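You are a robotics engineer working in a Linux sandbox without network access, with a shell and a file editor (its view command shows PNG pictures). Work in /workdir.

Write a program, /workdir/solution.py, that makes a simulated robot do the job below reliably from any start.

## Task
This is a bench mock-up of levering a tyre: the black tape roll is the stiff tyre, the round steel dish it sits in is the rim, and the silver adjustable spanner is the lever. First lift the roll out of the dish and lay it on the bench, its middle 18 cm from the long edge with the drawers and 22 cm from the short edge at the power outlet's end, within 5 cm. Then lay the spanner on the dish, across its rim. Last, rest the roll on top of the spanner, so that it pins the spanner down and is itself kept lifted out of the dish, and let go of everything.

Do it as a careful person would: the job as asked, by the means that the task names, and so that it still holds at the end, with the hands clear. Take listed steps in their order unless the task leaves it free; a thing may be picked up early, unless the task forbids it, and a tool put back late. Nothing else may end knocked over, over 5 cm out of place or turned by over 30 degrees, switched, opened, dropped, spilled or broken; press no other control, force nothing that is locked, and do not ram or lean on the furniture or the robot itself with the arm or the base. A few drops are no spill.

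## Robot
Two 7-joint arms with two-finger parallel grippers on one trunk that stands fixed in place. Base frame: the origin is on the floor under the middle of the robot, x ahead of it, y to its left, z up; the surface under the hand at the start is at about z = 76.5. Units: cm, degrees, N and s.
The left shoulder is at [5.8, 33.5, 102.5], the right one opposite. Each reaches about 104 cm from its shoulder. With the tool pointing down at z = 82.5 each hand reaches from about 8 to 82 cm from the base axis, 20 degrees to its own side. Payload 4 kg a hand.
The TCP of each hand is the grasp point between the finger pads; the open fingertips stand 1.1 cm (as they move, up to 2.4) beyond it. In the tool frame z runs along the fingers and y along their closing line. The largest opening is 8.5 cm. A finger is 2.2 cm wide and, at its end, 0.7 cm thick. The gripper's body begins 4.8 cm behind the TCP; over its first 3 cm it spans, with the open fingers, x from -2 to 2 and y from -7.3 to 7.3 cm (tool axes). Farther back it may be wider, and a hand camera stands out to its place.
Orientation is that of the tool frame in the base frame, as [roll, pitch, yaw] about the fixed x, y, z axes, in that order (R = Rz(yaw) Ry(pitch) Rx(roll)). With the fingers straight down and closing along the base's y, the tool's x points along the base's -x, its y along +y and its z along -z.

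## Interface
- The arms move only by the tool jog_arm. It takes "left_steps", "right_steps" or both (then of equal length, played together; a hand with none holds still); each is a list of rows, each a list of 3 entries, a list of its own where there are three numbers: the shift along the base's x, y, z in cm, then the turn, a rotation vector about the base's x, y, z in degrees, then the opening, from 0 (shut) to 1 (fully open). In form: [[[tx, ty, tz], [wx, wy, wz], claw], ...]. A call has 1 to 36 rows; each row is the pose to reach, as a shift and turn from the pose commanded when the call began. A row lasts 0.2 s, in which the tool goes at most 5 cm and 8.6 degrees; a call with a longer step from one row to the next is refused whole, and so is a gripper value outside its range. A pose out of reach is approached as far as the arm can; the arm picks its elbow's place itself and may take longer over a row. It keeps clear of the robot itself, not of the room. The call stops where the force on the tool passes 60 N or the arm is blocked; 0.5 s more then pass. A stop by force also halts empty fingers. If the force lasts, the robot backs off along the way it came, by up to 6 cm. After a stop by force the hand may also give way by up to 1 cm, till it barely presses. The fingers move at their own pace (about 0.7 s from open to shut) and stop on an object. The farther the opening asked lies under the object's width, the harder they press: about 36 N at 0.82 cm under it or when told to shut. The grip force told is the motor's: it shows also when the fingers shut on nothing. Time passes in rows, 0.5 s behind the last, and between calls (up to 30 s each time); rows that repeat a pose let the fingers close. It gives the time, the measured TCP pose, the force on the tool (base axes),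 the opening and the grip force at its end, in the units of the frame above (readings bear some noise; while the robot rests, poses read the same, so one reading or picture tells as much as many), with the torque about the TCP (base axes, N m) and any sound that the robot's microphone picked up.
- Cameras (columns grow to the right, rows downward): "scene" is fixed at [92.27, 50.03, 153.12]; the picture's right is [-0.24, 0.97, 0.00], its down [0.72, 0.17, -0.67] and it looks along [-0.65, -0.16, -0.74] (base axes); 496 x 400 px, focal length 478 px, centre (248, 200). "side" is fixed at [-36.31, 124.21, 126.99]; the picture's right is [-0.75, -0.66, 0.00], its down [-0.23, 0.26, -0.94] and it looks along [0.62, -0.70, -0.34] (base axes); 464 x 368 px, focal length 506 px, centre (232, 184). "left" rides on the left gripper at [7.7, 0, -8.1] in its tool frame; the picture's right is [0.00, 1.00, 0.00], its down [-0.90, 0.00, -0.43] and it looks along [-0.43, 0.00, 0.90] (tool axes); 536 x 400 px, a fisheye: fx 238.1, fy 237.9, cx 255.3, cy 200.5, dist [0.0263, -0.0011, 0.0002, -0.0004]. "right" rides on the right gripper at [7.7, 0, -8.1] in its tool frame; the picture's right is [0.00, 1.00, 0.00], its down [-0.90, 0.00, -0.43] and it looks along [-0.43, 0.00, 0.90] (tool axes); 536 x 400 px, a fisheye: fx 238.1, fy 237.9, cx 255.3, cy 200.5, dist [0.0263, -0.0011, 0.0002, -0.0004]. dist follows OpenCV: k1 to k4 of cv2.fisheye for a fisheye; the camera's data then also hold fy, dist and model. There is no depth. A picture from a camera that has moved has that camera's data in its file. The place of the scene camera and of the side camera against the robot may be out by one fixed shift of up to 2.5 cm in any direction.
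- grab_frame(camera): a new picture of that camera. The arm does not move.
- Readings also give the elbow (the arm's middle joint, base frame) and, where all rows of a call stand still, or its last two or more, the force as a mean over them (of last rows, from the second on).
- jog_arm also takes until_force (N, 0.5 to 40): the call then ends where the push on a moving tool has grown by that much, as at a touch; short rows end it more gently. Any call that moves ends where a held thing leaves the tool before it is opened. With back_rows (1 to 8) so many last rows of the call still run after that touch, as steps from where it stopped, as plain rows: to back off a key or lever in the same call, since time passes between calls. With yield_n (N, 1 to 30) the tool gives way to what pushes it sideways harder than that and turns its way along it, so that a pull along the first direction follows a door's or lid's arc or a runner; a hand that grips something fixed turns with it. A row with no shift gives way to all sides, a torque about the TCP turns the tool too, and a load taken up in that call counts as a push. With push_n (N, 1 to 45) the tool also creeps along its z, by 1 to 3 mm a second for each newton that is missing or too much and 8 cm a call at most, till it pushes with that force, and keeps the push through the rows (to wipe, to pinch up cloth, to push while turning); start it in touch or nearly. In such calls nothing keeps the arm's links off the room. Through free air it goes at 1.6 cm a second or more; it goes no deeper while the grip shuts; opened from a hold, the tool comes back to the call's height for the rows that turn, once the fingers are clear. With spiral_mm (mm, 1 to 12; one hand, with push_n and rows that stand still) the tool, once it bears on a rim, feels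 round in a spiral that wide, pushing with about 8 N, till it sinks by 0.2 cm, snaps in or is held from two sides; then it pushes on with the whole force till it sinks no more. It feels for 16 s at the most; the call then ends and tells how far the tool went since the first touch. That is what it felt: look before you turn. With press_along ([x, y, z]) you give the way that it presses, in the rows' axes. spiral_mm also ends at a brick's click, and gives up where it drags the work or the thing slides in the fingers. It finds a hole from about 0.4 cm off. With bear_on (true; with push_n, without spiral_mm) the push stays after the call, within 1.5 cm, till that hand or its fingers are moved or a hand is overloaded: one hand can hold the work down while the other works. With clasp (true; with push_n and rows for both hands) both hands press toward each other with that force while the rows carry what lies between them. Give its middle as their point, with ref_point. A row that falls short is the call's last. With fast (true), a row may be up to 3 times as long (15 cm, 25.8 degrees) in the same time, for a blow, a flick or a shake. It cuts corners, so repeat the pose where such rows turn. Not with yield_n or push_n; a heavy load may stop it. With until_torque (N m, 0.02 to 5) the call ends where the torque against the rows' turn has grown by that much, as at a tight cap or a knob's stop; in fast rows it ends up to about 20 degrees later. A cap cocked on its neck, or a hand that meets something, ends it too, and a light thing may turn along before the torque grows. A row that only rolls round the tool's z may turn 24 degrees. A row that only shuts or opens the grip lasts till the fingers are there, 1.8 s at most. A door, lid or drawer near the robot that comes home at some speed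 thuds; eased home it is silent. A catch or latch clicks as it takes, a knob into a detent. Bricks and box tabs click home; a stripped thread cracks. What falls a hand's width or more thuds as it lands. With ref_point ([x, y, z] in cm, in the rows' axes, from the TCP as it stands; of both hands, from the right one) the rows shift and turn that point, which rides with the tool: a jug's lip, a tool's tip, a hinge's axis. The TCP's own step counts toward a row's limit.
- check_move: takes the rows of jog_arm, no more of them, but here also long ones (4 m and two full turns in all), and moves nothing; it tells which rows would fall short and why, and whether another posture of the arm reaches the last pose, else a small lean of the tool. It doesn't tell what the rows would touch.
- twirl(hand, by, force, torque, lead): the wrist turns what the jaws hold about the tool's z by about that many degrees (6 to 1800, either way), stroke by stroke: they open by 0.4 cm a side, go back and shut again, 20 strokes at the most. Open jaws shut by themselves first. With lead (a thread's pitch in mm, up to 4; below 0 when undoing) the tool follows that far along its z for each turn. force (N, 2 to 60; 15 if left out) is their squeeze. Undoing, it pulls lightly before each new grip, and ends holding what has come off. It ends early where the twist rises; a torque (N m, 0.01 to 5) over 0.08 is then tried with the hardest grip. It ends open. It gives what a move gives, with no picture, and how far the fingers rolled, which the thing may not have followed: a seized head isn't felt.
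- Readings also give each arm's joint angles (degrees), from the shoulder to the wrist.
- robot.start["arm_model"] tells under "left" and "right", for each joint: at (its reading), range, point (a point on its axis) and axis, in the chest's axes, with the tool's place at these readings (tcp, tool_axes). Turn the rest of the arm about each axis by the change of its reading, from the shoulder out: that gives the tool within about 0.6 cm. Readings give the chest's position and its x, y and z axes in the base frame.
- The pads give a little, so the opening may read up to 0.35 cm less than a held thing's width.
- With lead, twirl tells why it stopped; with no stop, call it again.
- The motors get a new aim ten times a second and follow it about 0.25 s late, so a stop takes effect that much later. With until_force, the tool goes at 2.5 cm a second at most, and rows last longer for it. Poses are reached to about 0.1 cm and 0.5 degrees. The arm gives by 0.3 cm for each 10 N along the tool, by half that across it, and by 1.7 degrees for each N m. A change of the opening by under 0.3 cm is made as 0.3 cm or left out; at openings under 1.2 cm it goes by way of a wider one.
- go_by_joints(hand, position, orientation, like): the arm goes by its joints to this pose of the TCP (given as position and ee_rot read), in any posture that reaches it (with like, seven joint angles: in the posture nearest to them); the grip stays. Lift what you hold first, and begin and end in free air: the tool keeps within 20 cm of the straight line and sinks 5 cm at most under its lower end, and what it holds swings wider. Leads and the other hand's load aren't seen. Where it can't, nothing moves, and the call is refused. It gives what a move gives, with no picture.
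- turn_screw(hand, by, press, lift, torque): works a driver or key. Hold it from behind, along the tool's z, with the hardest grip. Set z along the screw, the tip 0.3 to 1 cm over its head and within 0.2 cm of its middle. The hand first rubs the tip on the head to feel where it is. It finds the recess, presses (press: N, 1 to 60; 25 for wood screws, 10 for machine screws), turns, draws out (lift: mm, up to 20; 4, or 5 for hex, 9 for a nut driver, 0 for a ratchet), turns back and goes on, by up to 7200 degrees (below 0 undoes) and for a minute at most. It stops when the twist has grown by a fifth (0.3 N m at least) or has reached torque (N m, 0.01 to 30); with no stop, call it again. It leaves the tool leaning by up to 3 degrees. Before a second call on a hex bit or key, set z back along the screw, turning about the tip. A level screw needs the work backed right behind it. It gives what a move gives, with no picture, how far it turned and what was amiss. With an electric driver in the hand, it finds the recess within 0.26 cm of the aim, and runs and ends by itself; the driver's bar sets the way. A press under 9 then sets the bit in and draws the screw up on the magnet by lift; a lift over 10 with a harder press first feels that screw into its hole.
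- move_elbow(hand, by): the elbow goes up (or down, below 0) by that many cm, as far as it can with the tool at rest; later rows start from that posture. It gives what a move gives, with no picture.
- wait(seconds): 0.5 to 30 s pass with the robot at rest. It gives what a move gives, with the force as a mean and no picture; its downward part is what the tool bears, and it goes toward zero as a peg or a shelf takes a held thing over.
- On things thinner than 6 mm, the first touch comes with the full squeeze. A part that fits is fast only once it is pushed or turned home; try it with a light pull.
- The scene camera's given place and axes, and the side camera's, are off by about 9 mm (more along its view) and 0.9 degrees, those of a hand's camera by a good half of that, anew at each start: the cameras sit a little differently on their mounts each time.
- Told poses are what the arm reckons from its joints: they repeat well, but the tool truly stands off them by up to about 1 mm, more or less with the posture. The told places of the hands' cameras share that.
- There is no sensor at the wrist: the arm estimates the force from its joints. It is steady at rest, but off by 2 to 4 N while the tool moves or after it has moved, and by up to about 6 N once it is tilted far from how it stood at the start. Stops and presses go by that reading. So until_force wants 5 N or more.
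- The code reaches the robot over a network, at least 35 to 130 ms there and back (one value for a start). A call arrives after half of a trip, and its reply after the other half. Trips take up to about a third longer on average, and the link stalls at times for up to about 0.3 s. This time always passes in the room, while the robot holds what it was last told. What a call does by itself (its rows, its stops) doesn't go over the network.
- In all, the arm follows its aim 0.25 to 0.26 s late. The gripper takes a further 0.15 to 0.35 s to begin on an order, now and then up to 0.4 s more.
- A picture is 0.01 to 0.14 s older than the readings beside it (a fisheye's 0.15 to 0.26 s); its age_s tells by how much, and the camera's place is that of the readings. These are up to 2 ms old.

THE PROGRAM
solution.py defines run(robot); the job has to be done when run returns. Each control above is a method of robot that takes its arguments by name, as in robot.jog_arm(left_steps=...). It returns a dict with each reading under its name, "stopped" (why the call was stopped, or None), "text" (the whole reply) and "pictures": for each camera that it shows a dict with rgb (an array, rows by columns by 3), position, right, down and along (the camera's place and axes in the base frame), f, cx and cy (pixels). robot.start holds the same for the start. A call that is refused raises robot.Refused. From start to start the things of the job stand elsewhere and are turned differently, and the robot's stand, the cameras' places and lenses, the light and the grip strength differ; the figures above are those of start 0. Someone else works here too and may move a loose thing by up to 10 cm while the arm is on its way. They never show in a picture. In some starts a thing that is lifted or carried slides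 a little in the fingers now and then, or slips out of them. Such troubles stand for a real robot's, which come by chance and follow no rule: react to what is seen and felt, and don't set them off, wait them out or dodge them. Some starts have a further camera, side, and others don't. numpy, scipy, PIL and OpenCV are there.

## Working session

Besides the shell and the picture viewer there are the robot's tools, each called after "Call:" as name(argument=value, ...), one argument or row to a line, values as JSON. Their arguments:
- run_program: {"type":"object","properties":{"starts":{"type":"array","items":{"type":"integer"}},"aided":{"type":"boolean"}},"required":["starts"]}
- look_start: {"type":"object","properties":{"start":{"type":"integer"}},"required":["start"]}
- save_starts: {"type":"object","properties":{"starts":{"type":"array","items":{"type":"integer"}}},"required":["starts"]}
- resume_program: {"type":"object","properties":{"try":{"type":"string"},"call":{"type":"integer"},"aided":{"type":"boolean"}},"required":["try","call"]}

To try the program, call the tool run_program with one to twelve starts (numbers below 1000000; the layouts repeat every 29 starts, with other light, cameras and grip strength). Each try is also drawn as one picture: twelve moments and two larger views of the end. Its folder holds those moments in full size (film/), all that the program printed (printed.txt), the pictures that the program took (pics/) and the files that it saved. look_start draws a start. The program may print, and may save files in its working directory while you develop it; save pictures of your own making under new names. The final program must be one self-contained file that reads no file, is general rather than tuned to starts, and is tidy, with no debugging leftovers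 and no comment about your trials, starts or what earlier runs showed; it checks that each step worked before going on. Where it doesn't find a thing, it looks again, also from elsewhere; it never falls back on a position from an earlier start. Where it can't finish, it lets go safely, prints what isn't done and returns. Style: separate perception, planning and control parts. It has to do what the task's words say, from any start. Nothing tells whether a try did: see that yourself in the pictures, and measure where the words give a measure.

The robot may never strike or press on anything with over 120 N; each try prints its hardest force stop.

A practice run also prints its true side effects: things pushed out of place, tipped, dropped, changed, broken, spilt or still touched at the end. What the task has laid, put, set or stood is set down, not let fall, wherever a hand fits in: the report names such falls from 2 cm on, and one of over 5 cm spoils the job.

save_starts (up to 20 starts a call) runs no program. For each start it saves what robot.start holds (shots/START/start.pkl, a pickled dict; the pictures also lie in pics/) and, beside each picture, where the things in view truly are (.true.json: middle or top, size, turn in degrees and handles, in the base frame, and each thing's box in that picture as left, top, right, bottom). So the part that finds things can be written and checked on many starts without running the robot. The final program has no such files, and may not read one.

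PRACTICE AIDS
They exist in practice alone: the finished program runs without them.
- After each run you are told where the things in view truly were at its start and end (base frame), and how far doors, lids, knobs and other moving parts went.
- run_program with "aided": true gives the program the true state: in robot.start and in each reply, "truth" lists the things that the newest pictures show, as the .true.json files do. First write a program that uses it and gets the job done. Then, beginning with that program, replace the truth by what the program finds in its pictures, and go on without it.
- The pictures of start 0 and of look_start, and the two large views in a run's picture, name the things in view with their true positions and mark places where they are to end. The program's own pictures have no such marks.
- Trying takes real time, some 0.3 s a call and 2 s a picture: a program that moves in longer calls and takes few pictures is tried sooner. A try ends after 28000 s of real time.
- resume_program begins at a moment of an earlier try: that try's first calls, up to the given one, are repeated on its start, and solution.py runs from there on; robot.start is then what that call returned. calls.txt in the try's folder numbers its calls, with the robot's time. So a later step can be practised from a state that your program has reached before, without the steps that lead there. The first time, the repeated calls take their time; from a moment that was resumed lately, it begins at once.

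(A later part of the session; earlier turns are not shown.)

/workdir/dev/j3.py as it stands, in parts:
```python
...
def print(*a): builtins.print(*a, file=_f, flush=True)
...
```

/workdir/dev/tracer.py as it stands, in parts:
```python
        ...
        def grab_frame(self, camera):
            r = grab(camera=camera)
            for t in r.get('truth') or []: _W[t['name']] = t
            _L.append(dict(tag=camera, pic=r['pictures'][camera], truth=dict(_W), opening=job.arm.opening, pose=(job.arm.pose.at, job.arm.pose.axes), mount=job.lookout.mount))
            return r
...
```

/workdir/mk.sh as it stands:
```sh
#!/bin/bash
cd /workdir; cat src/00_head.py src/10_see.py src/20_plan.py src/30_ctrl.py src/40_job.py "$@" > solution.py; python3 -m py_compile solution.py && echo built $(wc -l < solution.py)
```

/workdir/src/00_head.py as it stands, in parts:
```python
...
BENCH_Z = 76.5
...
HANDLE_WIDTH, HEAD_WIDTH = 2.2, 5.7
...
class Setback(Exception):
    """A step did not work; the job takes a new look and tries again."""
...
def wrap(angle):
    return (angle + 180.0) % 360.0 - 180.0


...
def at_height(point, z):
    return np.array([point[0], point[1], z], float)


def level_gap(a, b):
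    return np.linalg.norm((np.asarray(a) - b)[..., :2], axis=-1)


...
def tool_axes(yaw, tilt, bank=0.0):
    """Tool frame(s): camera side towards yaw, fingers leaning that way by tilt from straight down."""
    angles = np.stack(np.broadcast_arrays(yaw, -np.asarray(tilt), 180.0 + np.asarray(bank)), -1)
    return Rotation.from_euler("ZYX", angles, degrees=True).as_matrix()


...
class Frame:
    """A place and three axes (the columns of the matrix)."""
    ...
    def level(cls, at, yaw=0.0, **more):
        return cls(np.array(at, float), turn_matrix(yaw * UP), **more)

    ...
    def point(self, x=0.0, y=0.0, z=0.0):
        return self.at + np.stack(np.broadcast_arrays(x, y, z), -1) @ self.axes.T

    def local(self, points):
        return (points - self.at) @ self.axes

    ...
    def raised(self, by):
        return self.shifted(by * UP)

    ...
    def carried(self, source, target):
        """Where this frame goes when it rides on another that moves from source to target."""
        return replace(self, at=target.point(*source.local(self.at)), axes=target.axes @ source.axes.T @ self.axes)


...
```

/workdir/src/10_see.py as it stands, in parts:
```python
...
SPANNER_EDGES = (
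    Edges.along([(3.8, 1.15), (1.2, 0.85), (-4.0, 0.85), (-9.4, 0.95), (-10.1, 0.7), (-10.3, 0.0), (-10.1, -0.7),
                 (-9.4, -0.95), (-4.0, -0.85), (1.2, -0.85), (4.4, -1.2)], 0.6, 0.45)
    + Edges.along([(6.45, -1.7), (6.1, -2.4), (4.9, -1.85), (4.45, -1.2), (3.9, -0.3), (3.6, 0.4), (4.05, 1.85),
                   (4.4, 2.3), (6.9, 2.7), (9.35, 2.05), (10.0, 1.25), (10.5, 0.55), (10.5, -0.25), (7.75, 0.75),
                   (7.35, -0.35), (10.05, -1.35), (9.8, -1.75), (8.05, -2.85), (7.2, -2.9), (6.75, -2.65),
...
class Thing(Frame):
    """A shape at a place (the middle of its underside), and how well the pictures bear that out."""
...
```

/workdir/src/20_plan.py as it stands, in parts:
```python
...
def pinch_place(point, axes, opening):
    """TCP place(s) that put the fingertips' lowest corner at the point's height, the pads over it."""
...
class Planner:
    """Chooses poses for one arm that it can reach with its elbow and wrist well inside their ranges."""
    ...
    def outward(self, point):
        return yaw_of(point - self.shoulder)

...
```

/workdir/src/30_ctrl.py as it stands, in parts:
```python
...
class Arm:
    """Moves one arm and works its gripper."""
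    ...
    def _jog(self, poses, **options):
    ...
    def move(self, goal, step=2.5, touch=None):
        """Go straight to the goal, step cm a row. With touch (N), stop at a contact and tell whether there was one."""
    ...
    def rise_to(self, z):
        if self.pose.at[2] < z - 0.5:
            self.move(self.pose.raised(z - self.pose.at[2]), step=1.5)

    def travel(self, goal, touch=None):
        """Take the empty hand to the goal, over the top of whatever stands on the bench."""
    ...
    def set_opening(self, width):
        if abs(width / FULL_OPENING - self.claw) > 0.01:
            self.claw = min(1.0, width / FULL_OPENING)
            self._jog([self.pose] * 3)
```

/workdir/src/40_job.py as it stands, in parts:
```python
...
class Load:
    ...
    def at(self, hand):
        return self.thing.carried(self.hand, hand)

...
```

Call:
run_program(
  starts=[8],
  aided=true,
)

```text
start 8: the program ran to its end; ended at 612 s after 343 calls; force stops 0; side effects: adjustable spanner was dropped, not set down; adjustable spanner was let fall 6 cm into its place; picture: runs/026_start8/film.png
truly, at the start (base frame, cm): gaffer tape roll middle [68.6, -0.7, 79.1], turned -135.0 degrees; workbench front top [81.3, 23.4, 76.5], turned -135.0 degrees; adjustable spanner middle [66.9, 16.4, 77.3], turned -129.0 degrees; steel parts dish middle [68.6, -0.7, 78.6], turned -135.0 degrees; battery charger middle [75.0, -38.2, 81.8], turned -135.0 degrees; right bench drawer middle [53.7, -7.4, 65.5], slid to 0.0 (shut 0.0, open 32.0); flat washer middle [83.5, -20.4, 76.6], turned -135.0 degrees; flat washer middle [87.0, -18.0, 76.6], turned -135.0 degrees; medium lag bolt middle [84.7, -3.0, 77.3], turned -135.0 degrees; battery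 charger cord middle [72.7, -52.1, 77.3]
truly, at the end (base frame, cm): gaffer tape roll middle [68.6, -0.7, 79.1], turned -135.0 degrees; workbench front top [81.3, 23.4, 76.5], turned -135.0 degrees; adjustable spanner middle [69.2, 27.7, 77.3], turned -135.0 degrees; steel parts dish middle [68.6, -0.7, 78.6], turned -135.0 degrees; middle bench drawer middle [83.2, 22.2, 65.5], slid to 0.0 (shut 0.0, open 32.0); grey thermometer trigger middle [101.5, 16.9, 78.6], slid to -0.0 (shut 0.0, open 0.7); infrared thermometer middle [101.3, 15.0, 78.6], turned 135.0 degrees; battery charger middle [75.0, -38.2, 81.8], turned -135.0 degrees; medium lag bolt middle [84.7, -3.0, 77.3], turned -135.0 degrees; short lag bolt middle [88.9, -5.2, 77.3], turned -135.0 degrees; flat washer middle [83.5, -20.4, 76.6], turned -135.0 degrees; flat washer middle [87.0, -18.0, 76.6], turned -135.0 degrees; battery charger cord middle [72.7, -52.1, 77.3]
truly, parts that move: right bench drawer slides from 0 (shut) to 320 (open) mm: 0 at the start, 0 to 0 on the way, 0 at the end; middle bench drawer slides from 0 (shut) to 320 (open) mm: 0 at the start, 0 to 0 on the way, 0 at the end; grey thermometer trigger slides from 0 (shut) to 7 (open) mm: -0 at the start, -0 to -0 on the way, -0 at the end
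```

```bash
cd /workdir; cat runs/026*/trace.txt
```

```text
flip 180 tilt 10 along -0.3 w 2.12 F 20  28(+1.6)  28(+1.6)  28(+1.5) slide [-0.14  0.01 -0.8 ] w 2.12
flip 180 tilt 10 along -1.3 w 2.12 F 20  26(+1.4)  26(+1.5)  26(+1.4) slide [-0.14  0.01 -1.2 ] w 2.12
flip 180 tilt 10 along -2.6 w 2.16 F 20  23(+1.3)  23(+1.3)  23(+1.2) slide [-0.14  0.01 -1.6 ] w 2.16
flip 180 tilt 10 along -4.2 w 2.21 F 20  21(+1.1)  21(+1.1)  21(+1.2) slide [-0.28  0.03 -2.  ] w 2.21
flip 180 tilt 0 along -0.3 w 2.12 F 20   1(-0.1)   1(-0.1)   2(-0.2) slide [-0.14  0.01 -0.  ] w 2.12
flip 180 tilt 0 along -1.3 w 2.12 F 20  25(+1.4)  26(+1.4)  25(+1.4) slide [-0.16 -0.13 -1.3 ] w 2.12
flip 180 tilt 0 along -2.6 w 2.16 F 20  24(+1.3)  24(+1.3)  23(+1.3) slide [-0.16 -0.13 -1.6 ] w 2.16
flip 180 tilt 0 along -4.2 w 2.21 F 19  21(+1.1)  21(+1.1)  21(+1.1) slide [-0.14  0.01 -2.  ] w 2.21
flip 180 tilt -10 along -0.3 w 2.12 F 20  23(+1.3)  23(+1.2)  24(+1.4) slide [ 0.   0.  -0.6] w 2.08
flip 180 tilt -10 along -1.3 w 2.12 F 20  26(+1.4)  26(+1.4)  26(+1.4) slide [ 0.   0.  -1.2] w 2.12
flip 180 tilt -10 along -2.6 w 2.16 F 20  24(+1.2)  24(+1.3)  24(+1.2) slide [-0.08 -0.06 -1.5 ] w 2.16
flip 180 tilt -10 along -4.2 w 2.16 F 20  21(+1.1)  21(+1.2)  21(+1.2) slide [-0.22 -0.05 -2.  ] w 2.16
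flip 180 tilt 24 along -0.3 w 2.08 F 20   0(-0.2)   1(-0.2)   1(-0.2) slide [-0.08 -0.06  0.1 ] w 2.08
flip 180 tilt 24 along -1.3 w 2.12 F 16   3(+0.0)   5(+0.1)   0(-0.3) slide [-4.12 -0.63 -5.5 ] w 0.00
flip 180 tilt 24 along -2.6 w 2.16 F 20  24(+1.3)  24(+1.3)  24(+1.3) slide [-0.36  0.   -1.3 ] w 2.16
flip 180 tilt 24 along -4.2 w 2.16 F 15  22(+1.2)  22(+1.2)   0(-0.3) slide [-1.51 -0.62 -5.5 ] w 0.00
flip 180 tilt -24 along -0.3 w 2.08 F 20   2(-0.1)   2(-0.1)   3(+0.0) slide [0.  0.  0.1] w 2.08
flip 180 tilt -24 along -1.3 w 2.12 F 20  25(+1.3)  27(+1.6)  27(+1.5) slide [-0.09 -0.05 -1.  ] w 2.12
flip 180 tilt -24 along -2.6 w 2.16 F 20  24(+1.3)  24(+1.3)  24(+1.3) slide [-0.17 -0.1  -1.4 ] w 2.16
flip 180 tilt -24 along -4.2 w 2.16 F 20  22(+1.2) the arm fell short of its aim
42 -0.3 the arm fell short of its aim
flip 180 tilt 42 along -1.3 w 2.12 F 15  26(+1.5)  28(+1.6)   0(-0.3) slide [-1.99 -1.52 -5.5 ] w 0.00
flip 180 tilt 42 along -2.6 w 2.16 F 16  25(+1.4)  25(+1.3)   0(-0.3) slide [-3.41  1.1  -5.5 ] w 0.00
flip 180 tilt 42 along -4.2 w 2.16 F 20  22(+1.1)  22(+1.2)  22(+1.2) slide [-0.28  0.   -1.8 ] w 2.16
```

```bash
cd /workdir/dev; cat > e_bal.py <<'E'


np.set_printoptions(precision=2, suppress=True, linewidth=200)
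def run(robot):
    arm = Arm(robot, "left"); pl = Planner(arm.shoulder); f = open('trace.txt', 'w')
    last = [[t for t in robot.start['truth'] if t['name'] == 'adjustable spanner'][0]]
    def truth():
        r = robot.grab_frame(camera="left")
        last.extend(t for t in r['truth'] if t['name'] == 'adjustable spanner'); return last[-1]
    def state(t):
        c, h = np.array(t['centre']), np.array(t['handles'][0])
        return "%3d(%+.1f)" % (t['tilt'], h[2] - c[2])
    def grip(along, tilt):
        t = last[-1]
        sp = Thing.level(at_height(t['centre'], BENCH_Z), t['yaw'], edges=SPANNER_EDGES)
        flip = 0 if abs(wrap(sp.yaw - pl.outward(sp.at))) < 90 else 180
        axes = tool_axes(flip, tilt)
        g = Frame(sp.point(*pinch_place(np.array([along, 0, 0.1]), axes, HANDLE_WIDTH)), sp.axes @ axes)
        arm.set_opening(4.4); arm.travel(g.raised(4)); arm.move(g, 0.5); arm.set_opening(0)
        return sp, g, flip
    def lay(yaw):
        for _ in range(4):
            t = last[-1]
            if abs(wrap(t['yaw'] - yaw)) < 20 and level_gap(np.array(t['centre']), np.array([68., 28, 0])) < 4: return
            sp, g, flip = grip(1.2, 0)
            turn = np.clip(wrap(yaw - sp.yaw), -105 - g.yaw, 105 - g.yaw)
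            d = g.carried(sp, Frame.level([68, 28, BENCH_Z], sp.yaw + turn))
            try: arm.move(g.raised(1.5), .5); arm.move(d.raised(1.5), 1.5); arm.move(d, .3)
            except Setback: pass
            arm.set_opening(4.4); arm.rise_to(84); truth()
    for yaw, cases in ((-5, [(12, 1.2), (15, 1.2), (18, 1.2), (24, 1.2), (30, 1.2), (36, 1.2), (42, 1.2), (48, 1.2), (42, 0.7), (42, 1.7), (42, 2.2), (16, .15), (24, .15), (32, .15), (42, .15)]),
                       (175, [(0, 1.2), (12, 1.2), (24, 1.2), (34, 1.2), (44, 1.2), (44, 1.7), (24, .15)])):
        for tilt, along in cases:
            try:
                lay(yaw); sp, g, flip = grip(along, tilt)
                w = arm.opening; out = ''
                try:
                    up = g.raised(5.5); arm.move(up, 0.8); out += state(truth())
                    arm._jog([up.raised(x) for x in (4, 0, 4, 0, 4, 0, 0, 0)]); out += ' ' + state(truth())
                    up = arm.pose
                    arm._jog([up.raised(x) for x in (10, 10, 2, 2, 12, 12, 2, 2, 12, 12, 2, 2, 0, 0, 0)], fast=True); t3 = truth(); out += ' ' + state(t3)
                    out += ' slide %s w %.2f' % (sp.local(np.array(t3['centre'])) - [0, 0, 6.3], arm.opening)
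                    arm.move(g, 0.3, touch=8)
                except Setback as e: out += ' ' + str(e)
                print('flip', flip, 'tilt', tilt, 'along', along, 'w %.2f F %.0f' % (w, arm.reading['left_grasp_force']), out, file=f, flush=True)
                arm.set_opening(4.4); arm.rise_to(g.at[2] + 4); truth()
            except Setback as e: print(tilt, along, e, file=f, flush=True)
E
cd ..; ./mk.sh dev/e_bal.py
```

```text
built 1338
```

Call:
run_program(
  starts=[8],
  aided=true,
)

```text
start 8: the program ran to its end; ended at 279 s after 154 calls; force stops 0; side effects: adjustable spanner on the floor; adjustable spanner was dropped, not set down; picture: runs/027_start8/film.png
truly, at the start (base frame, cm): gaffer tape roll middle [68.6, -0.7, 79.1], turned -135.0 degrees; workbench front top [81.3, 23.4, 76.5], turned -135.0 degrees; adjustable spanner middle [66.9, 16.4, 77.3], turned -129.0 degrees; steel parts dish middle [68.6, -0.7, 78.6], turned -135.0 degrees; battery charger middle [75.0, -38.2, 81.8], turned -135.0 degrees; right bench drawer middle [53.7, -7.4, 65.5], slid to 0.0 (shut 0.0, open 32.0); flat washer middle [83.5, -20.4, 76.6], turned -135.0 degrees; flat washer middle [87.0, -18.0, 76.6], turned -135.0 degrees; medium lag bolt middle [84.7, -3.0, 77.3], turned -135.0 degrees; battery charger cord middle [72.7, -52.1, 77.3]
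truly, at the end (base frame, cm): gaffer tape roll middle [68.6, -0.7, 79.1], turned -135.0 degrees; workbench front top [81.3, 23.4, 76.5], turned -135.0 degrees; adjustable spanner middle [89.9, 33.9, 2.2], turned 165.0 degrees; steel parts dish middle [68.6, -0.7, 78.6], turned -135.0 degrees; middle bench drawer middle [83.2, 22.2, 65.5], slid to 0.0 (shut 0.0, open 32.0); grey thermometer trigger middle [101.5, 16.9, 78.6], slid to -0.0 (shut 0.0, open 0.7); infrared thermometer middle [101.3, 15.0, 78.6], turned 135.0 degrees; battery charger middle [75.0, -38.2, 81.8], turned -135.0 degrees; bench brush middle [121.0, 32.5, 79.1], turned -131.0 degrees; impact socket middle [106.4, 5.3, 78.5], turned -135.0 degrees; medium lag bolt middle [84.7, -3.0, 77.3], turned -135.0 degrees; impact socket middle [103.2, 0.0, 78.4], turned -135.0 degrees; flat washer middle [83.5, -20.4, 76.6], turned -135.0 degrees; short lag bolt middle [88.9, -5.2, 77.3], turned -135.0 degrees; left bench drawer middle [112.8, 51.7, 65.5], slid to 0.0 (shut 0.0, open 32.0); flat washer middle [87.0, -18.0, 76.6], turned -135.0 degrees
truly, parts that move: right bench drawer slides from 0 (shut) to 320 (open) mm: 0 at the start, 0 to 0 on the way, 0 at the end; middle bench drawer slides from 0 (shut) to 320 (open) mm: 0 at the start, 0 to 0 on the way, 0 at the end; grey thermometer trigger slides from 0 (shut) to 7 (open) mm: -0 at the start, -0 to -0 on the way, -0 at the end; left bench drawer slides from 0 (shut) to 320 (open) mm: 0 at the start, 0 to 0 on the way, 0 at the end
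```

```bash
cd /workdir; cat runs/027*/trace.txt
```

```text
flip 0 tilt 12 along 1.2 w 2.48 F 20   3(-0.4)   4(-0.5)   7(-0.7) slide [ 0.11 -0.09 -0.3 ] w 2.48
flip 0 tilt 15 along 1.2 w 2.48 F 16  the arm stopped in row 3 (left hand): the held thing left the tool
flip 0 tilt 18 along 1.2 w 1.91 F 16  the arm stopped in row 4 (left hand): the held thing left the tool
flip 0 tilt 24 along 1.2 w 2.21 F 20   3(-0.4)   2(-0.2)   3(-0.1) slide [ 0.2  0.  -0.4] w 2.08
flip 0 tilt 30 along 1.2 w 2.29 F 20   9(-0.7)   9(-0.6)   9(-0.5) slide [ 0.   0.  -0.5] w 2.12
flip 0 tilt 36 along 1.2 w 2.25 F 20   4(-0.4)   4(-0.4)   7(-0.6) slide [ 0.   0.  -0.3] w 2.25
flip 0 tilt 42 along 1.2 w 2.25 F 19   4(-0.5)   4(-0.4)   5(-0.5) slide [ 0.01  0.1  -0.3 ] w 2.25
flip 0 tilt 48 along 1.2 w 2.21 F 20   4(-0.4)   4(-0.5)   4(-0.5) slide [ 0.   0.  -0.2] w 2.21
flip 0 tilt 42 along 0.7 w 2.08 F 19   4(-0.5)   2(-0.3)   1(-0.3) slide [ 0.1  -0.01 -0.1 ] w 2.08
flip 0 tilt 42 along 1.7 w 2.39 F 15   4(-0.4) 106(-2.6)  91(-0.5) slide [ 21.55   4.18 -80.6 ] w 0.00
42 2.2 the arm fell short of its aim
16 0.15 the arm fell short of its aim
24 0.15 the arm fell short of its aim
32 0.15 the arm fell short of its aim
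42 0.15 the arm fell short of its aim
0 1.2 the arm fell short of its aim
12 1.2 the arm fell short of its aim
24 1.2 the arm fell short of its aim
34 1.2 the arm fell short of its aim
44 1.2 the arm fell short of its aim
44 1.7 the arm fell short of its aim
24 0.15 the arm fell short of its aim
```

```bash
cd /workdir/dev; python3 - <<'E'
s=open('e_bal.py').read()
s=s.replace("[68., 28, 0]","[70.5, 19.5, 0]").replace("[68, 28, BENCH_Z]","[70.5, 19.5, BENCH_Z]").replace("grip(1.2, 0)","grip(1.0, 0)")
i=s.index("    for yaw, cases in"); j=s.index("        for tilt, along in cases")
s=s[:i]+"""    for yaw, cases in ((170, [(0, 1.1), (12, 1.1), (18, 1.1), (24, 1.1), (34, 1.1), (44, 1.1), (34, 0.6), (44, 0.6), (34, 1.6), (44, 1.6), (12, 0.6)]),
                       (-10, [(0, .9), (4, .9), (8, .9), (8, .5), (8, 1.3), (24, 0), (24, .4), (24, .7), (32, 0), (32, .4), (32, .7), (42, 0), (42, .4), (16, .1), (20, .4)])):
"""+s[j:]
s=s.replace("""                    up = arm.pose
""","""                    up = arm.pose
                    if last[-1]['tilt'] > 8: arm.move(g, 0.3, touch=8); raise Setback('swung')
""").replace("            try:\n                lay(yaw)","            if last[-1]['centre'][2] < 70: return\n            try:\n                lay(yaw)")
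open('e_bal.py','w').write(s)
E
cd ..; ./mk.sh dev/e_bal.py
```

```text
built 1340
```

Call:
run_program(
  starts=[8],
  aided=true,
)

```text
start 8: the program ran to its end; ended at 695 s after 378 calls; force stops 0; side effects: adjustable spanner was let fall 5 cm into its place; picture: runs/028_start8/film.png
truly, at the start (base frame, cm): gaffer tape roll middle [68.6, -0.7, 79.1], turned -135.0 degrees; workbench front top [81.3, 23.4, 76.5], turned -135.0 degrees; adjustable spanner middle [66.9, 16.4, 77.3], turned -129.0 degrees; steel parts dish middle [68.6, -0.7, 78.6], turned -135.0 degrees; battery charger middle [75.0, -38.2, 81.8], turned -135.0 degrees; right bench drawer middle [53.7, -7.4, 65.5], slid to 0.0 (shut 0.0, open 32.0); flat washer middle [83.5, -20.4, 76.6], turned -135.0 degrees; flat washer middle [87.0, -18.0, 76.6], turned -135.0 degrees; medium lag bolt middle [84.7, -3.0, 77.3], turned -135.0 degrees; battery charger cord middle [72.7, -52.1, 77.3]
truly, at the end (base frame, cm): gaffer tape roll middle [68.6, -0.7, 79.1], turned -135.0 degrees; workbench front top [81.3, 23.4, 76.5], turned -135.0 degrees; adjustable spanner middle [70.9, 19.0, 77.3], turned -10.0 degrees; steel parts dish middle [68.6, -0.7, 78.6], turned -135.0 degrees; medium lag bolt middle [84.7, -3.0, 77.3], turned -135.0 degrees; short lag bolt middle [88.9, -5.2, 77.3], turned -135.0 degrees; grey thermometer trigger middle [101.5, 16.9, 78.6], slid to -0.0 (shut 0.0, open 0.7); infrared thermometer middle [101.3, 15.0, 78.6], turned 135.0 degrees; battery charger middle [75.0, -38.2, 81.8], turned -135.0 degrees; flat washer middle [89.5, -14.5, 76.6], turned -135.0 degrees; flat washer middle [83.5, -20.4, 76.6], turned -135.0 degrees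; flat washer middle [87.0, -18.0, 76.6], turned -135.0 degrees; battery charger cord middle [72.7, -52.1, 77.3]
truly, parts that move: right bench drawer slides from 0 (shut) to 320 (open) mm: 0 at the start, 0 to 0 on the way, 0 at the end; middle bench drawer slides from 0 (shut) to 320 (open) mm: 0 at the start, 0 to 0 on the way, 0 at the end; grey thermometer trigger slides from 0 (shut) to 7 (open) mm: -0 at the start, -0 to -0 on the way, -0 at the end
```

```bash
cd /workdir; cat runs/028*/trace.txt
```

```text
flip 180 tilt 0 along 1.1 w 2.31 F 20   0(-0.2)   0(-0.3)   0(-0.2) slide [ 0.12 -0.08 -0.1 ] w 2.31
flip 180 tilt 12 along 1.1 w 2.31 F 20   0(-0.2)   1(-0.2)   0(-0.2) slide [ 0.04 -0.2  -0.1 ] w 2.31
flip 180 tilt 18 along 1.1 w 2.31 F 20   0(-0.2)   1(-0.3)   1(-0.2) slide [ 0.02 -0.1  -0.1 ] w 2.31
flip 180 tilt 24 along 1.1 w 2.29 F 20   0(-0.2)   0(-0.2)   0(-0.3) slide [ 0.04 -0.2  -0.  ] w 2.29
flip 180 tilt 34 along 1.1 w 2.29 F 20   0(-0.2)   1(-0.2)   0(-0.3) slide [-0.05 -0.22 -0.1 ] w 2.29
flip 180 tilt 44 along 1.1 w 2.25 F 20   0(-0.3)   0(-0.3)   1(-0.3) slide [ 0.04 -0.19 -0.1 ] w 2.25
flip 180 tilt 34 along 0.6 w 2.16 F 20   0(-0.2)   1(-0.2)   1(-0.2) slide [ 0.04 -0.19 -0.  ] w 2.16
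flip 180 tilt 44 along 0.6 w 2.16 F 20   1(-0.2)   0(-0.2)   0(-0.2) slide [-0.05 -0.22 -0.1 ] w 2.16
flip 180 tilt 34 along 1.6 w 2.44 F 20   0(-0.3)  14(-1.1) swung
flip 180 tilt 44 along 1.6 w 2.48 F 16   0(-0.2)   0(-0.3)   0(-0.3) slide [ 0.73 -1.37 -5.5 ] w 0.00
flip 180 tilt 12 along 0.6 w 2.16 F 20   0(-0.2)   0(-0.2)   0(-0.2) slide [ 0.02 -0.1  -0.1 ] w 2.16
flip 0 tilt 0 along 0.9 w 2.35 F 20   0(-0.2)   0(-0.2)   0(-0.2) slide [-0.1  -0.02 -0.1 ] w 2.35
flip 0 tilt 4 along 0.9 w 2.31 F 19   0(-0.2)   1(-0.3)   1(-0.3) slide [ 0.02 -0.1  -0.1 ] w 2.31
flip 0 tilt 8 along 0.9 w 2.39 F 20   0(-0.2)   0(-0.2)   0(-0.2) slide [-0.1  -0.02 -0.  ] w 2.39
flip 0 tilt 8 along 0.5 w 2.25 F 19   1(-0.2)   1(-0.2)   1(-0.2) slide [ 0.   0.  -0.1] w 2.25
flip 0 tilt 8 along 1.3 w 2.48 F 20   0(-0.2)   0(-0.2)   1(-0.3) slide [ 0.02 -0.1  -0.1 ] w 2.48
flip 0 tilt 24 along 0 w 2.08 F 19   0(-0.3)   2(-0.1)   2(-0.1) slide [ 0.  0. -0.] w 2.08
flip 0 tilt 24 along 0.4 w 2.08 F 20   0(-0.2)   1(-0.2)   1(-0.1) slide [ 0.   0.  -0.1] w 2.08
flip 0 tilt 24 along 0.7 w 2.21 F 20   3(+0.0)   3(+0.0)   4(+0.0) slide [ 0.1   0.02 -0.2 ] w 2.08
flip 0 tilt 32 along 0 w 2.08 F 20   0(-0.2)   0(-0.3)   0(-0.3) slide [ 0.  0. -0.] w 2.08
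flip 0 tilt 32 along 0.4 w 2.08 F 19   0(-0.2)   0(-0.2)   0(-0.3) slide [ 0.02 -0.1  -0.  ] w 2.08
flip 0 tilt 32 along 0.7 w 2.16 F 20   0(-0.2)   0(-0.2)   1(-0.2) slide [ 0.1   0.02 -0.  ] w 2.16
flip 0 tilt 42 along 0 w 2.08 F 20   1(-0.2)   1(-0.2)   1(-0.2) slide [ 0.   0.  -0.1] w 2.08
flip 0 tilt 42 along 0.4 w 2.08 F 20   0(-0.3)   0(-0.2)   0(-0.3) slide [ 0.  0. -0.] w 2.08
flip 0 tilt 16 along 0.1 w 2.16 F 20   5(+0.1)  31(+1.7) swung
flip 0 tilt 20 along 0.4 w 2.21 F 20   0(-0.2)   1(-0.1)   2(-0.2) slide [ 0.   0.  -0.2] w 2.08
```

```bash
cd /workdir && ls && cat mk.sh && wc -l src/* && cat src/00_head.py src/20_plan.py
```

```text
__pycache__
backup_v1.py
dev
mk.sh
mont.py
pics
runs
shots
solution.py
src
src_v2
start0
summ.py
t.py
v
zoom.py
#!/bin/bash
cd /workdir; cat src/00_head.py src/10_see.py src/20_plan.py src/30_ctrl.py src/40_job.py "$@" > solution.py; python3 -m py_compile solution.py && echo built $(wc -l < solution.py)
  164 src/00_head.py
  402 src/10_see.py
  263 src/20_plan.py
  138 src/30_ctrl.py
  324 src/40_job.py
 1291 total
"""Lift the tape roll out of the dish, lay the spanner across the dish, rest the roll on the spanner.

Parts: known sizes, geometry, perception, planning, control, and the job that ties them together.
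Units are cm, degrees and N; places are in the robot's base frame.
"""
import contextlib
import copy
import itertools
import math
from dataclasses import dataclass, replace

import cv2
import numpy as np
import scipy.fft
from scipy.optimize import least_squares
from scipy.spatial.transform import Rotation

# ======================================================================================
# Known sizes
# ======================================================================================

BENCH_Z = 76.5
REST_FROM_FRONT, REST_FROM_END = 18.0, 22.0     # where the roll is to be laid on the bench

ROLL_OUTER, ROLL_INNER, ROLL_HEIGHT = 5.6, 3.8, 2.4
ROLL_GRIP_RADIUS, ROLL_GRIP_WIDTH = 4.62, 1.96  # middle and width of the wall between flat pads

DISH_RADIUS, DISH_HEIGHT, DISH_FLOOR = 7.68, 4.2, 1.4
DISH_SLACK = 0.57       # how far a centred roll can slide in the dish

HANDLE_WIDTH, HEAD_WIDTH = 2.2, 5.7
HEAD_MIDDLE = 7.3       # along the spanner's axis, from its middle
SPANNER_SEAT = 0.5      # the point of the spanner's axis that goes over the dish's middle
STACK_HEIGHT = 1.1      # of the roll's underside, at its middle, over the spanner's
STACK_SLOPE = 3.0       # of the roll when it bridges the thick head and the thin handle

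FULL_OPENING = 8.5
WRIST_TO_TCP = 31.0
CAMERA_AT = np.array([7.7, 0.0, -8.1])          # hand camera in the tool frame
CAMERA_PITCH = 25.5                             # it looks straight down at this tilt of the tool

UP = np.array([0.0, 0.0, 1.0])


class Setback(Exception):
    """A step did not work; the job takes a new look and tries again."""


class Unreachable(Setback):
    """The arm has no pose for what is asked."""


# ======================================================================================
# Geometry
# ======================================================================================

def wrap(angle):
    return (angle + 180.0) % 360.0 - 180.0


def heading(yaw):
    """Level unit vector(s) at this yaw."""
    yaw = np.radians(yaw)
    return np.stack([np.cos(yaw), np.sin(yaw), np.zeros_like(yaw)], -1)


def yaw_of(vector):
    vector = np.asarray(vector)
    return np.degrees(np.arctan2(vector[..., 1], vector[..., 0]))


def at_height(point, z):
    return np.array([point[0], point[1], z], float)


def level_gap(a, b):
    return np.linalg.norm((np.asarray(a) - b)[..., :2], axis=-1)


def turn_matrix(vector):
    return Rotation.from_rotvec(vector, degrees=True).as_matrix()


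def tool_axes(yaw, tilt, bank=0.0):
    """Tool frame(s): camera side towards yaw, fingers leaning that way by tilt from straight down."""
    angles = np.stack(np.broadcast_arrays(yaw, -np.asarray(tilt), 180.0 + np.asarray(bank)), -1)
    return Rotation.from_euler("ZYX", angles, degrees=True).as_matrix()


@dataclass(frozen=True)
class Frame:
    """A place and three axes (the columns of the matrix)."""
    at: np.ndarray
    axes: np.ndarray

    @classmethod
    def level(cls, at, yaw=0.0, **more):
        return cls(np.array(at, float), turn_matrix(yaw * UP), **more)

    @property
    def yaw(self):
        return float(yaw_of(self.axes[:, 0]))

    @property
    def lean(self):
        return math.degrees(math.acos(min(1.0, abs(self.axes[2, 2]))))

    def point(self, x=0.0, y=0.0, z=0.0):
        return self.at + np.stack(np.broadcast_arrays(x, y, z), -1) @ self.axes.T

    def local(self, points):
        return (points - self.at) @ self.axes

    def shifted(self, by):
        return replace(self, at=self.at + by)

    def raised(self, by):
        return self.shifted(by * UP)

    def nudged(self, change):
        """Shifted by change[:3] and turned by the rotation vector change[3:], both in its own axes."""
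        return replace(self, at=self.point(*change[:3]), axes=self.axes @ turn_matrix(change[3:]))

    def carried(self, source, target):
        """Where this frame goes when it rides on another that moves from source to target."""
        return replace(self, at=target.point(*source.local(self.at)), axes=target.axes @ source.axes.T @ self.axes)


def tool_angles(pose):
    """Yaw, tilt and bank of a pose of the tool, as tool_axes takes them."""
    yaw, pitch, bank = Rotation.from_matrix(pose.axes * [1.0, -1.0, -1.0]).as_euler("ZYX", degrees=True)
    return np.array([yaw, -pitch, bank])


def stretch(shoulder, at, axes):
    """How far from the shoulder the wrist is at these poses of the tool."""
    return np.linalg.norm(at - WRIST_TO_TCP * axes[..., 2] - shoulder, axis=-1)


def finger_length(opening):
    """How far the fingertips stand beyond the TCP; they swing out on links as the jaws shut."""
    return math.sqrt(5.715 ** 2 - (opening / 2 - 0.49) ** 2) - 3.33


def hand_outline(opening):
    """Outermost points of the hand in the tool frame: fingertips first (4), then the rest."""
    tip, half = finger_length(opening), opening / 2
    pairs = [(1.1, half + 0.7, tip), (1.1, half + 1.1, tip - 2.0), (1.4, half + 2.0, tip - 4.3),
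             (2.0, min(half + 4.5, 7.3), -4.8), (6.0, 2.5, -8.0), (3.3, 3.3, -13.0)]
    points = [(sx * x, sy * y, z) for x, y, z in pairs for sx in (-1, 1) for sy in (-1, 1)]
    return np.array(points + [(10.0, -2.0, -8.0), (10.0, 2.0, -8.0)])


def hand_hulls(opening):
    """Convex pieces, in the tool frame, that together cover what the hand camera sees of the hand."""
    tip, half = finger_length(opening), opening / 2
    pieces = [[(1.2, half - 0.1, half + 0.9, tip + 0.1), (1.2, half - 0.1, half + 1.8, tip - 3.8)],
              [(1.5, half, half + 2.6, tip - 3.6), (2.0, 0.6, 2.2, -7.5)],
              [(1.5, half + 1.0, half + 3.2, tip - 3.8), (1.5, half + 2.5, half + 5.0, tip - 8.0)],
              [(3.2, 0.0, 4.0, -6.5), (3.2, 0.0, 4.0, -9.0)]]
    return [np.array([(sx * x, sy * y, z) for x, near, far, z in piece for sx in (-1, 1) for y in (near, far)])
            for piece in pieces for sy in (-1, 1)]


# ======================================================================================
# Planning: what the job asks for
# ======================================================================================

def rest_seat(corner):
    """Where the roll is to lie. Seen from the drawers, the power outlet's end of the bench is on the right."""
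    return Frame.level(corner.point(-REST_FROM_END, REST_FROM_FRONT))


def rim_seat(dish):
    return Frame.level(dish.point(z=DISH_HEIGHT))


def stack_seat(spanner):
    """Where the roll is to rest on the spanner that lies across the dish."""
    middle = at_height(spanner.point(SPANNER_SEAT), BENCH_Z + DISH_HEIGHT + STACK_HEIGHT)
    return Frame.level(middle, spanner.yaw).nudged([0, 0, 0, 0, -STACK_SLOPE, 0])


def on_bench(thing):
    return abs(thing.at[2] - BENCH_Z) < 0.5 and thing.lean < 4.0


def lies_at(roll, seat):
    return level_gap(roll.at, seat.at) < 3.0 and on_bench(roll)


def lies_in(roll, dish):
    return level_gap(roll.at, dish.at) < 1.5 and roll.at[2] < BENCH_Z + DISH_FLOOR + 0.5 and roll.lean < 5.0


def lies_across(spanner, dish):
    off = spanner.local(rim_seat(dish).at) - [SPANNER_SEAT, 0.0, 0.0]
    return bool(np.all(np.abs(off) < [1.5, 1.2, 0.6])) and spanner.lean < 4.0


def rests_on(roll, spanner):
    return bool(np.all(np.abs(stack_seat(spanner).local(roll.at)) < [1.4, 0.7, 0.6])) and roll.lean < 7.0


def in_the_way(roll, dish, spanner):
    """Whether the roll has to be put aside before the spanner can be taken and laid on the dish."""
    on_spanner = level_gap(spanner.outline, roll.at).min() < ROLL_OUTER and roll.at[2] > spanner.at[2]
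    return on_spanner or level_gap(roll.at, dish.at) < DISH_RADIUS + ROLL_OUTER + 1.0


def blocks_dish(spanner, dish, shift):
    """Whether the spanner has to be put aside before the dish can slide by this shift."""
    return not (on_bench(spanner) and slides_clear(spanner, spanner.at, -shift[None], np.zeros(1), [dish])[0])


# ======================================================================================
# Planning: poses of the hand
# ======================================================================================

def grid(*ranges):
    """Every combination of the given values, as flat arrays."""
    return [a.ravel() for a in np.meshgrid(*[np.asarray(r, float) for r in ranges], indexing="ij")]


def by_cost(cost, allowed):
    order = np.argsort(cost)
    return order[allowed[order]]


def first(options, what):
    for option in options:
        return option
    raise Unreachable(f"there is no way to reach {what}")


def pinch_place(point, axes, opening):
    """TCP place(s) that put the fingertips' lowest corner at the point's height, the pads over it."""
    along, across = axes[..., 2], axes[..., 0]
    place = point - along * (finger_length(opening) - 0.5) + across * 0.6 * across[..., 2:]
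    lowest = along[..., 2] * finger_length(opening) - 1.1 * np.abs(across[..., 2])
    place[..., 2] = point[..., 2] - lowest
    return place


def dish_surface(dish):
    """Points all over the dish's floor, wall and rim."""
    radius, yaw = grid(np.r_[0.5:6.2:0.6, 6.2:7.8:0.17], np.arange(0, 360, 4))
    height = np.interp(radius, [6.2, 7.1], [DISH_FLOOR, DISH_HEIGHT])
    return dish.at + radius[:, None] * heading(yaw) + height[:, None] * UP


def room_around(points, round_things):
    """The least level gap between any of the round things and a set of points, or each of several sets."""
    return np.min([level_gap(points, thing.at).min(-1) - thing.radius for thing in round_things], axis=0)


def slid(points, pivot, shift, turn):
    """The points after each of several level moves: a turn about the pivot, and a shift."""
    return (points - pivot) @ turn_matrix(np.outer(turn, UP)).transpose(0, 2, 1) + (pivot + shift)[:, None]


def slides_clear(thing, pivot, shift, turn, round_things):
    """For each of several level moves of a thing, whether it keeps clear of the round things, or at least no nearer."""
    points = thing.outline[::4]
    needed = min(room_around(points, round_things) - 0.15, 1.0) if on_bench(thing) else -np.inf
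    return np.all([room_around(slid(points, pivot, t * shift, t * turn), round_things) > needed
                   for t in (0.25, 0.5, 0.75, 1.0)], axis=0)


def hand_hits(pose, opening, points, margin=0.15):
    """Whether the hand at this pose is in the bench or on any of the points."""
    x, y, z = pose.local(points).T
    back, half = finger_length(opening) - z, opening / 2
    links = back > 4.3
    thickness = np.where(links, 4.5, np.interp(back, [0.0, 2.0, 4.3], [0.7, 1.1, 2.0]))
    inside = (back > -margin) & (np.abs(x) < np.where(links, 2.0, 1.1) + margin)
    inside &= (np.abs(y) < half + thickness + margin) & (links | (np.abs(y) > half - margin))
    height = pose.point(*hand_outline(opening).T)[:, 2] - BENCH_Z
    return inside.any() or height[:4].min() < -0.1 or height[4:].min() < 1.0


@dataclass(frozen=True)
class Grip:
    """The way of the open hand, from the place of its last look to where it shuts."""
    path: list
    opening: float
    sound: bool = True      # if not, it cannot carry the thing and only serves to prepare a better grip

    @classmethod
    def onto(cls, pose, opening, way, sound=True):
        """Coming straight in against the given way."""
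        return cls([pose.shifted(4.0 * way), pose], opening, sound)

    @classmethod
    def into_dish(cls, pose, spoke):
        """First into the roll's hole, to slide the roll away from the outer finger's side, then astride its wall."""
        stops = [(4.0, 0.0), (2.6, -4.8), (0.8, -4.8), (0.8, -5.75), (2.6, -5.3), (2.6, 0.0), (0.0, 0.0)]
        return cls([pose.shifted(height * UP + out * spoke) for height, out in stops], 3.0)

    def is_free(self, points):
        start, end = self.path[0], self.path[-1]
        return not any(hand_hits(end.shifted(t * (start.at - end.at)), self.opening, points) for t in (0.0, 0.3, 0.6))


class Planner:
    """Chooses poses for one arm that it can reach with its elbow and wrist well inside their ranges."""

    NEAR, FAR = 27.5, 71.3      # shoulder to wrist
    TWIST = 125.0               # of the camera side, from pointing away from the shoulder

    def __init__(self, shoulder):
        self.shoulder = shoulder
        self.shunned = []       # poses on the way to which the fingers met something

    def outward(self, point):
        return yaw_of(point - self.shoulder)

    def reaches(self, at, axes, lift=0.0):
        """Whether the poses are within reach, also when raised by lift."""
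        wrist = at - WRIST_TO_TCP * axes[..., 2]
        allowed = np.abs(wrap(yaw_of(axes[..., 0]) - self.outward(wrist))) < self.TWIST
        allowed &= level_gap(wrist, self.shoulder) > 18.0
        for height in (0.0, lift):
            length = stretch(self.shoulder, at + height * UP, axes)
            allowed &= (length > self.NEAR) & (length < self.FAR + 0.05 * height)
        return allowed

    def least_tilt(self, point):
        """The least tilt with which a thing can be set down at a point, also after it has swung in the fingers."""
        tilt = np.arange(0.0, 60.0)
        length = stretch(self.shoulder, point + 5.0 * UP, tool_axes(self.outward(point), tilt - 8.0))
        return first(tilt[length < self.FAR - 0.5], "that far")

    def aversion(self, at, axes):
        """The extra cost of poses like those that have failed."""
        return sum(8.0 * np.exp(-np.sum((at - pose.at) ** 2, -1) / 3.0 - np.sum((axes - pose.axes) ** 2, (-1, -2)))
                   for pose in self.shunned)

    def view(self, target, distance, turn=0.0, slant=0.0):
        """A pose whose camera looks at the target, as nearly from this distance, turn and slant as can be."""
        yaw, tilt, extra = grid(np.arange(-180, 180, 5), np.arange(-15, 76, 5), np.arange(-9, 16, 3))
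        cost = (yaw / 25) ** 2 + ((tilt - CAMERA_PITCH + 5.0 - slant) / 12) ** 2 + (extra / 4) ** 2
        yaw = yaw + self.outward(target) + turn
        axes, sight = tool_axes(yaw, tilt), tool_axes(yaw, tilt - CAMERA_PITCH + 5.0)[..., 2]
        at = target - sight * (distance + extra)[:, None] - axes @ CAMERA_AT
        lowest = at[:, 2] + (axes[:, 2] @ hand_outline(FULL_OPENING).T).min(-1)
        i = first(by_cost(cost, self.reaches(at, axes) & (lowest > BENCH_Z + 11.0)), "a viewpoint")
        return Frame(at[i], axes[i])

    def roll_grip(self, roll, dish, spanner, destination):
        """A pinch on the roll's wall with which it can also be set down at the destination."""
        obstacles = spanner.outline if spanner else np.empty((0, 3))
        sunk = lies_in(roll, dish)
        turn, tilt, side = grid(np.arange(-180, 180, 5), self.least_tilt(destination) + np.arange(0, 41, 2), (-1, 1))
        yaw = self.outward(roll.at) - roll.yaw + turn
        axes, spoke = tool_axes(yaw, tilt), heading(yaw + 90.0 * side)
        at = pinch_place(ROLL_GRIP_RADIUS * spoke + (0.7 if sunk else 0.4) * UP, axes, ROLL_GRIP_WIDTH)
        at, axes, spoke = roll.point(*at.T), roll.axes @ axes, spoke @ roll.axes.T
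        cost = ((turn / 45) ** 2 + (tilt / 10) ** 2 + 0.02 * stretch(self.shoulder, at, axes) - 6.0 * spoke[:, 2]
                + self.aversion(at, axes))
        order = by_cost(cost, self.reaches(at, axes, 6.0))
        if sunk:
            at = at + at_height(dish.at - roll.at, 0.0) - (DISH_SLACK + 0.15) * spoke
            grips = (Grip.into_dish(Frame(at[i], axes[i]), spoke[i]) for i in order)
        else:
            obstacles = np.vstack([obstacles, dish_surface(dish)])
            grips = (Grip.onto(Frame(at[i], axes[i]), opening, roll.axes[:, 2]) for opening in (4.0, 2.9) for i in order)
        return first((grip for grip in grips if grip.is_free(obstacles)), "the roll")

    def spanner_grip(self, spanner, dish, roll, destination):
        """A pinch across the spanner, as near to the balance point and as square as reach and room allow."""
        stations, skews = np.r_[HEAD_MIDDLE, 2.5:-9.0:-0.8], np.arange(-48.0, 49.0, 3.0)
        along, skew, flip, tilt = grid(stations, skews, (0, 180), np.arange(0, 59, 2))
        axes = tool_axes(flip + skew, tilt)
        depth = np.minimum(spanner.point(along)[:, 2] - BENCH_Z - 0.1, 0.25)
        at = pinch_place(np.column_stack([along, 0.0 * along, -depth]), axes, HANDLE_WIDTH)
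        at, axes = spanner.point(*at.T), spanner.axes @ axes
        sound = (np.abs(skew) < 7.0) & (along > -2.0) & (along < 0.5)
        cost = (np.abs(skew) / 4 + np.maximum(np.abs(skew) - 27, 0) + (along / 1.3) ** 2 + 4.0 * (along > 0.5)
                + (tilt / 22) ** 2 + np.maximum(tilt - 45, 0) / 2
                + (wrap(yaw_of(axes[..., 0]) - self.outward(spanner.at)) / 100) ** 2 + self.aversion(at, axes))
        # the shutting fingers turn the spanner till it lies square between them
        can_turn = np.ravel([slides_clear(spanner, spanner.point(station), np.zeros((len(skews), 3)), skews, (dish, roll))
                             for station in stations])
        allowed = np.repeat(can_turn, len(at) // len(can_turn)) & self.reaches(at, axes, 6.0)
        allowed &= ~sound | (tilt >= self.least_tilt(destination))
        width = np.where(along == HEAD_MIDDLE, HEAD_WIDTH + 0.5,
                         (HANDLE_WIDTH + 2.2 * np.abs(np.sin(np.radians(skew)))) / np.cos(np.radians(skew)))
        obstacles = np.vstack([roll.outline, dish_surface(dish), spanner.outline + 0.3 * spanner.axes[:, 2]])
        grips = (Grip.onto(Frame(at[i], axes[i]), width[i] + room, spanner.axes[:, 2], sound=sound[i])
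                 for i in by_cost(cost, allowed) for room in (1.7, 0.9))
        return first((grip for grip in grips if grip.is_free(obstacles)), "the spanner")

    def better_lie(self, hand, spanner, dish, roll, corner):
        """The pose to which the hand drags the pinched spanner, so that there is reach and room for a sound grip."""
        pinch, lengths = Frame.level(hand.point(z=2.0)), np.arange(0.0, 10.0 if on_bench(spanner) else 1.0, 1.5)
        length, way, turn = grid(lengths, range(0, 360, 15), range(-40, 41, 4))
        shift, ends = length[:, None] * heading(way), spanner.point(np.array([-10.0, 0.0, 10.0]))
        moved = slid(ends, pinch.at, shift, turn)
        middle = moved[:, 1]
        arm_length = np.minimum(*[stretch(self.shoulder, middle + 2.6 * UP, tool_axes(spanner.yaw + turn + flip, 24.0))
                                  for flip in (0.0, 180.0)])
        cost = (level_gap(moved, ends).max(-1) / 3.0 + np.maximum(arm_length - self.FAR + 1.0, 0.0)
                + 2.0 * np.maximum(7.0 - room_around(middle[:, None], (dish, roll)), 0.0))
        allowed = self.reaches(slid(hand.at, pinch.at, shift, turn)[:, 0], turn_matrix(np.outer(turn, UP)) @ hand.axes)
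        allowed &= corner.local(middle)[:, 1] > min(corner.local(spanner.at)[1] - 0.1, 8.0)
        allowed &= slides_clear(spanner, pinch.at, shift, turn, (dish, roll))
        return next((hand.carried(pinch, Frame.level(pinch.at + shift[i], turn[i])) for i in by_cost(cost, allowed)), hand)

    def tow(self, dish, shift):
        """The way of shut fingertips that slide the dish by this shift, by the inside of its wall."""
        way = heading(yaw_of(shift))
        points = dish.point(z=DISH_FLOOR + 0.5) + np.array([3.0 * way, shift + 5.2 * way, shift + 3.5 * way])
        for tilt in range(0, 37, 3):
            axes = tool_axes(self.outward(dish.at), tilt)
            places = pinch_place(points, axes, 0.0)
            if self.reaches(places, axes, 5.0).all():
                return [Frame(place, axes) for place in places]
        raise Unreachable("there is no way to reach into the dish")

    def set_down(self, hand, foot, seat, yaw):
        """The pose that brings the foot of the held thing onto the seat, at a yaw as near to this one as can be."""
        poses = [hand.carried(foot, seat.nudged([0, 0, 0, 0, 0, spin])) for spin in range(0, 360, 2)]
        poses.sort(key=lambda pose: abs(wrap(pose.yaw - yaw)))
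        return first((pose for pose in poses if self.reaches(pose.at, pose.axes, 3.0)), "the place to set it down")
```

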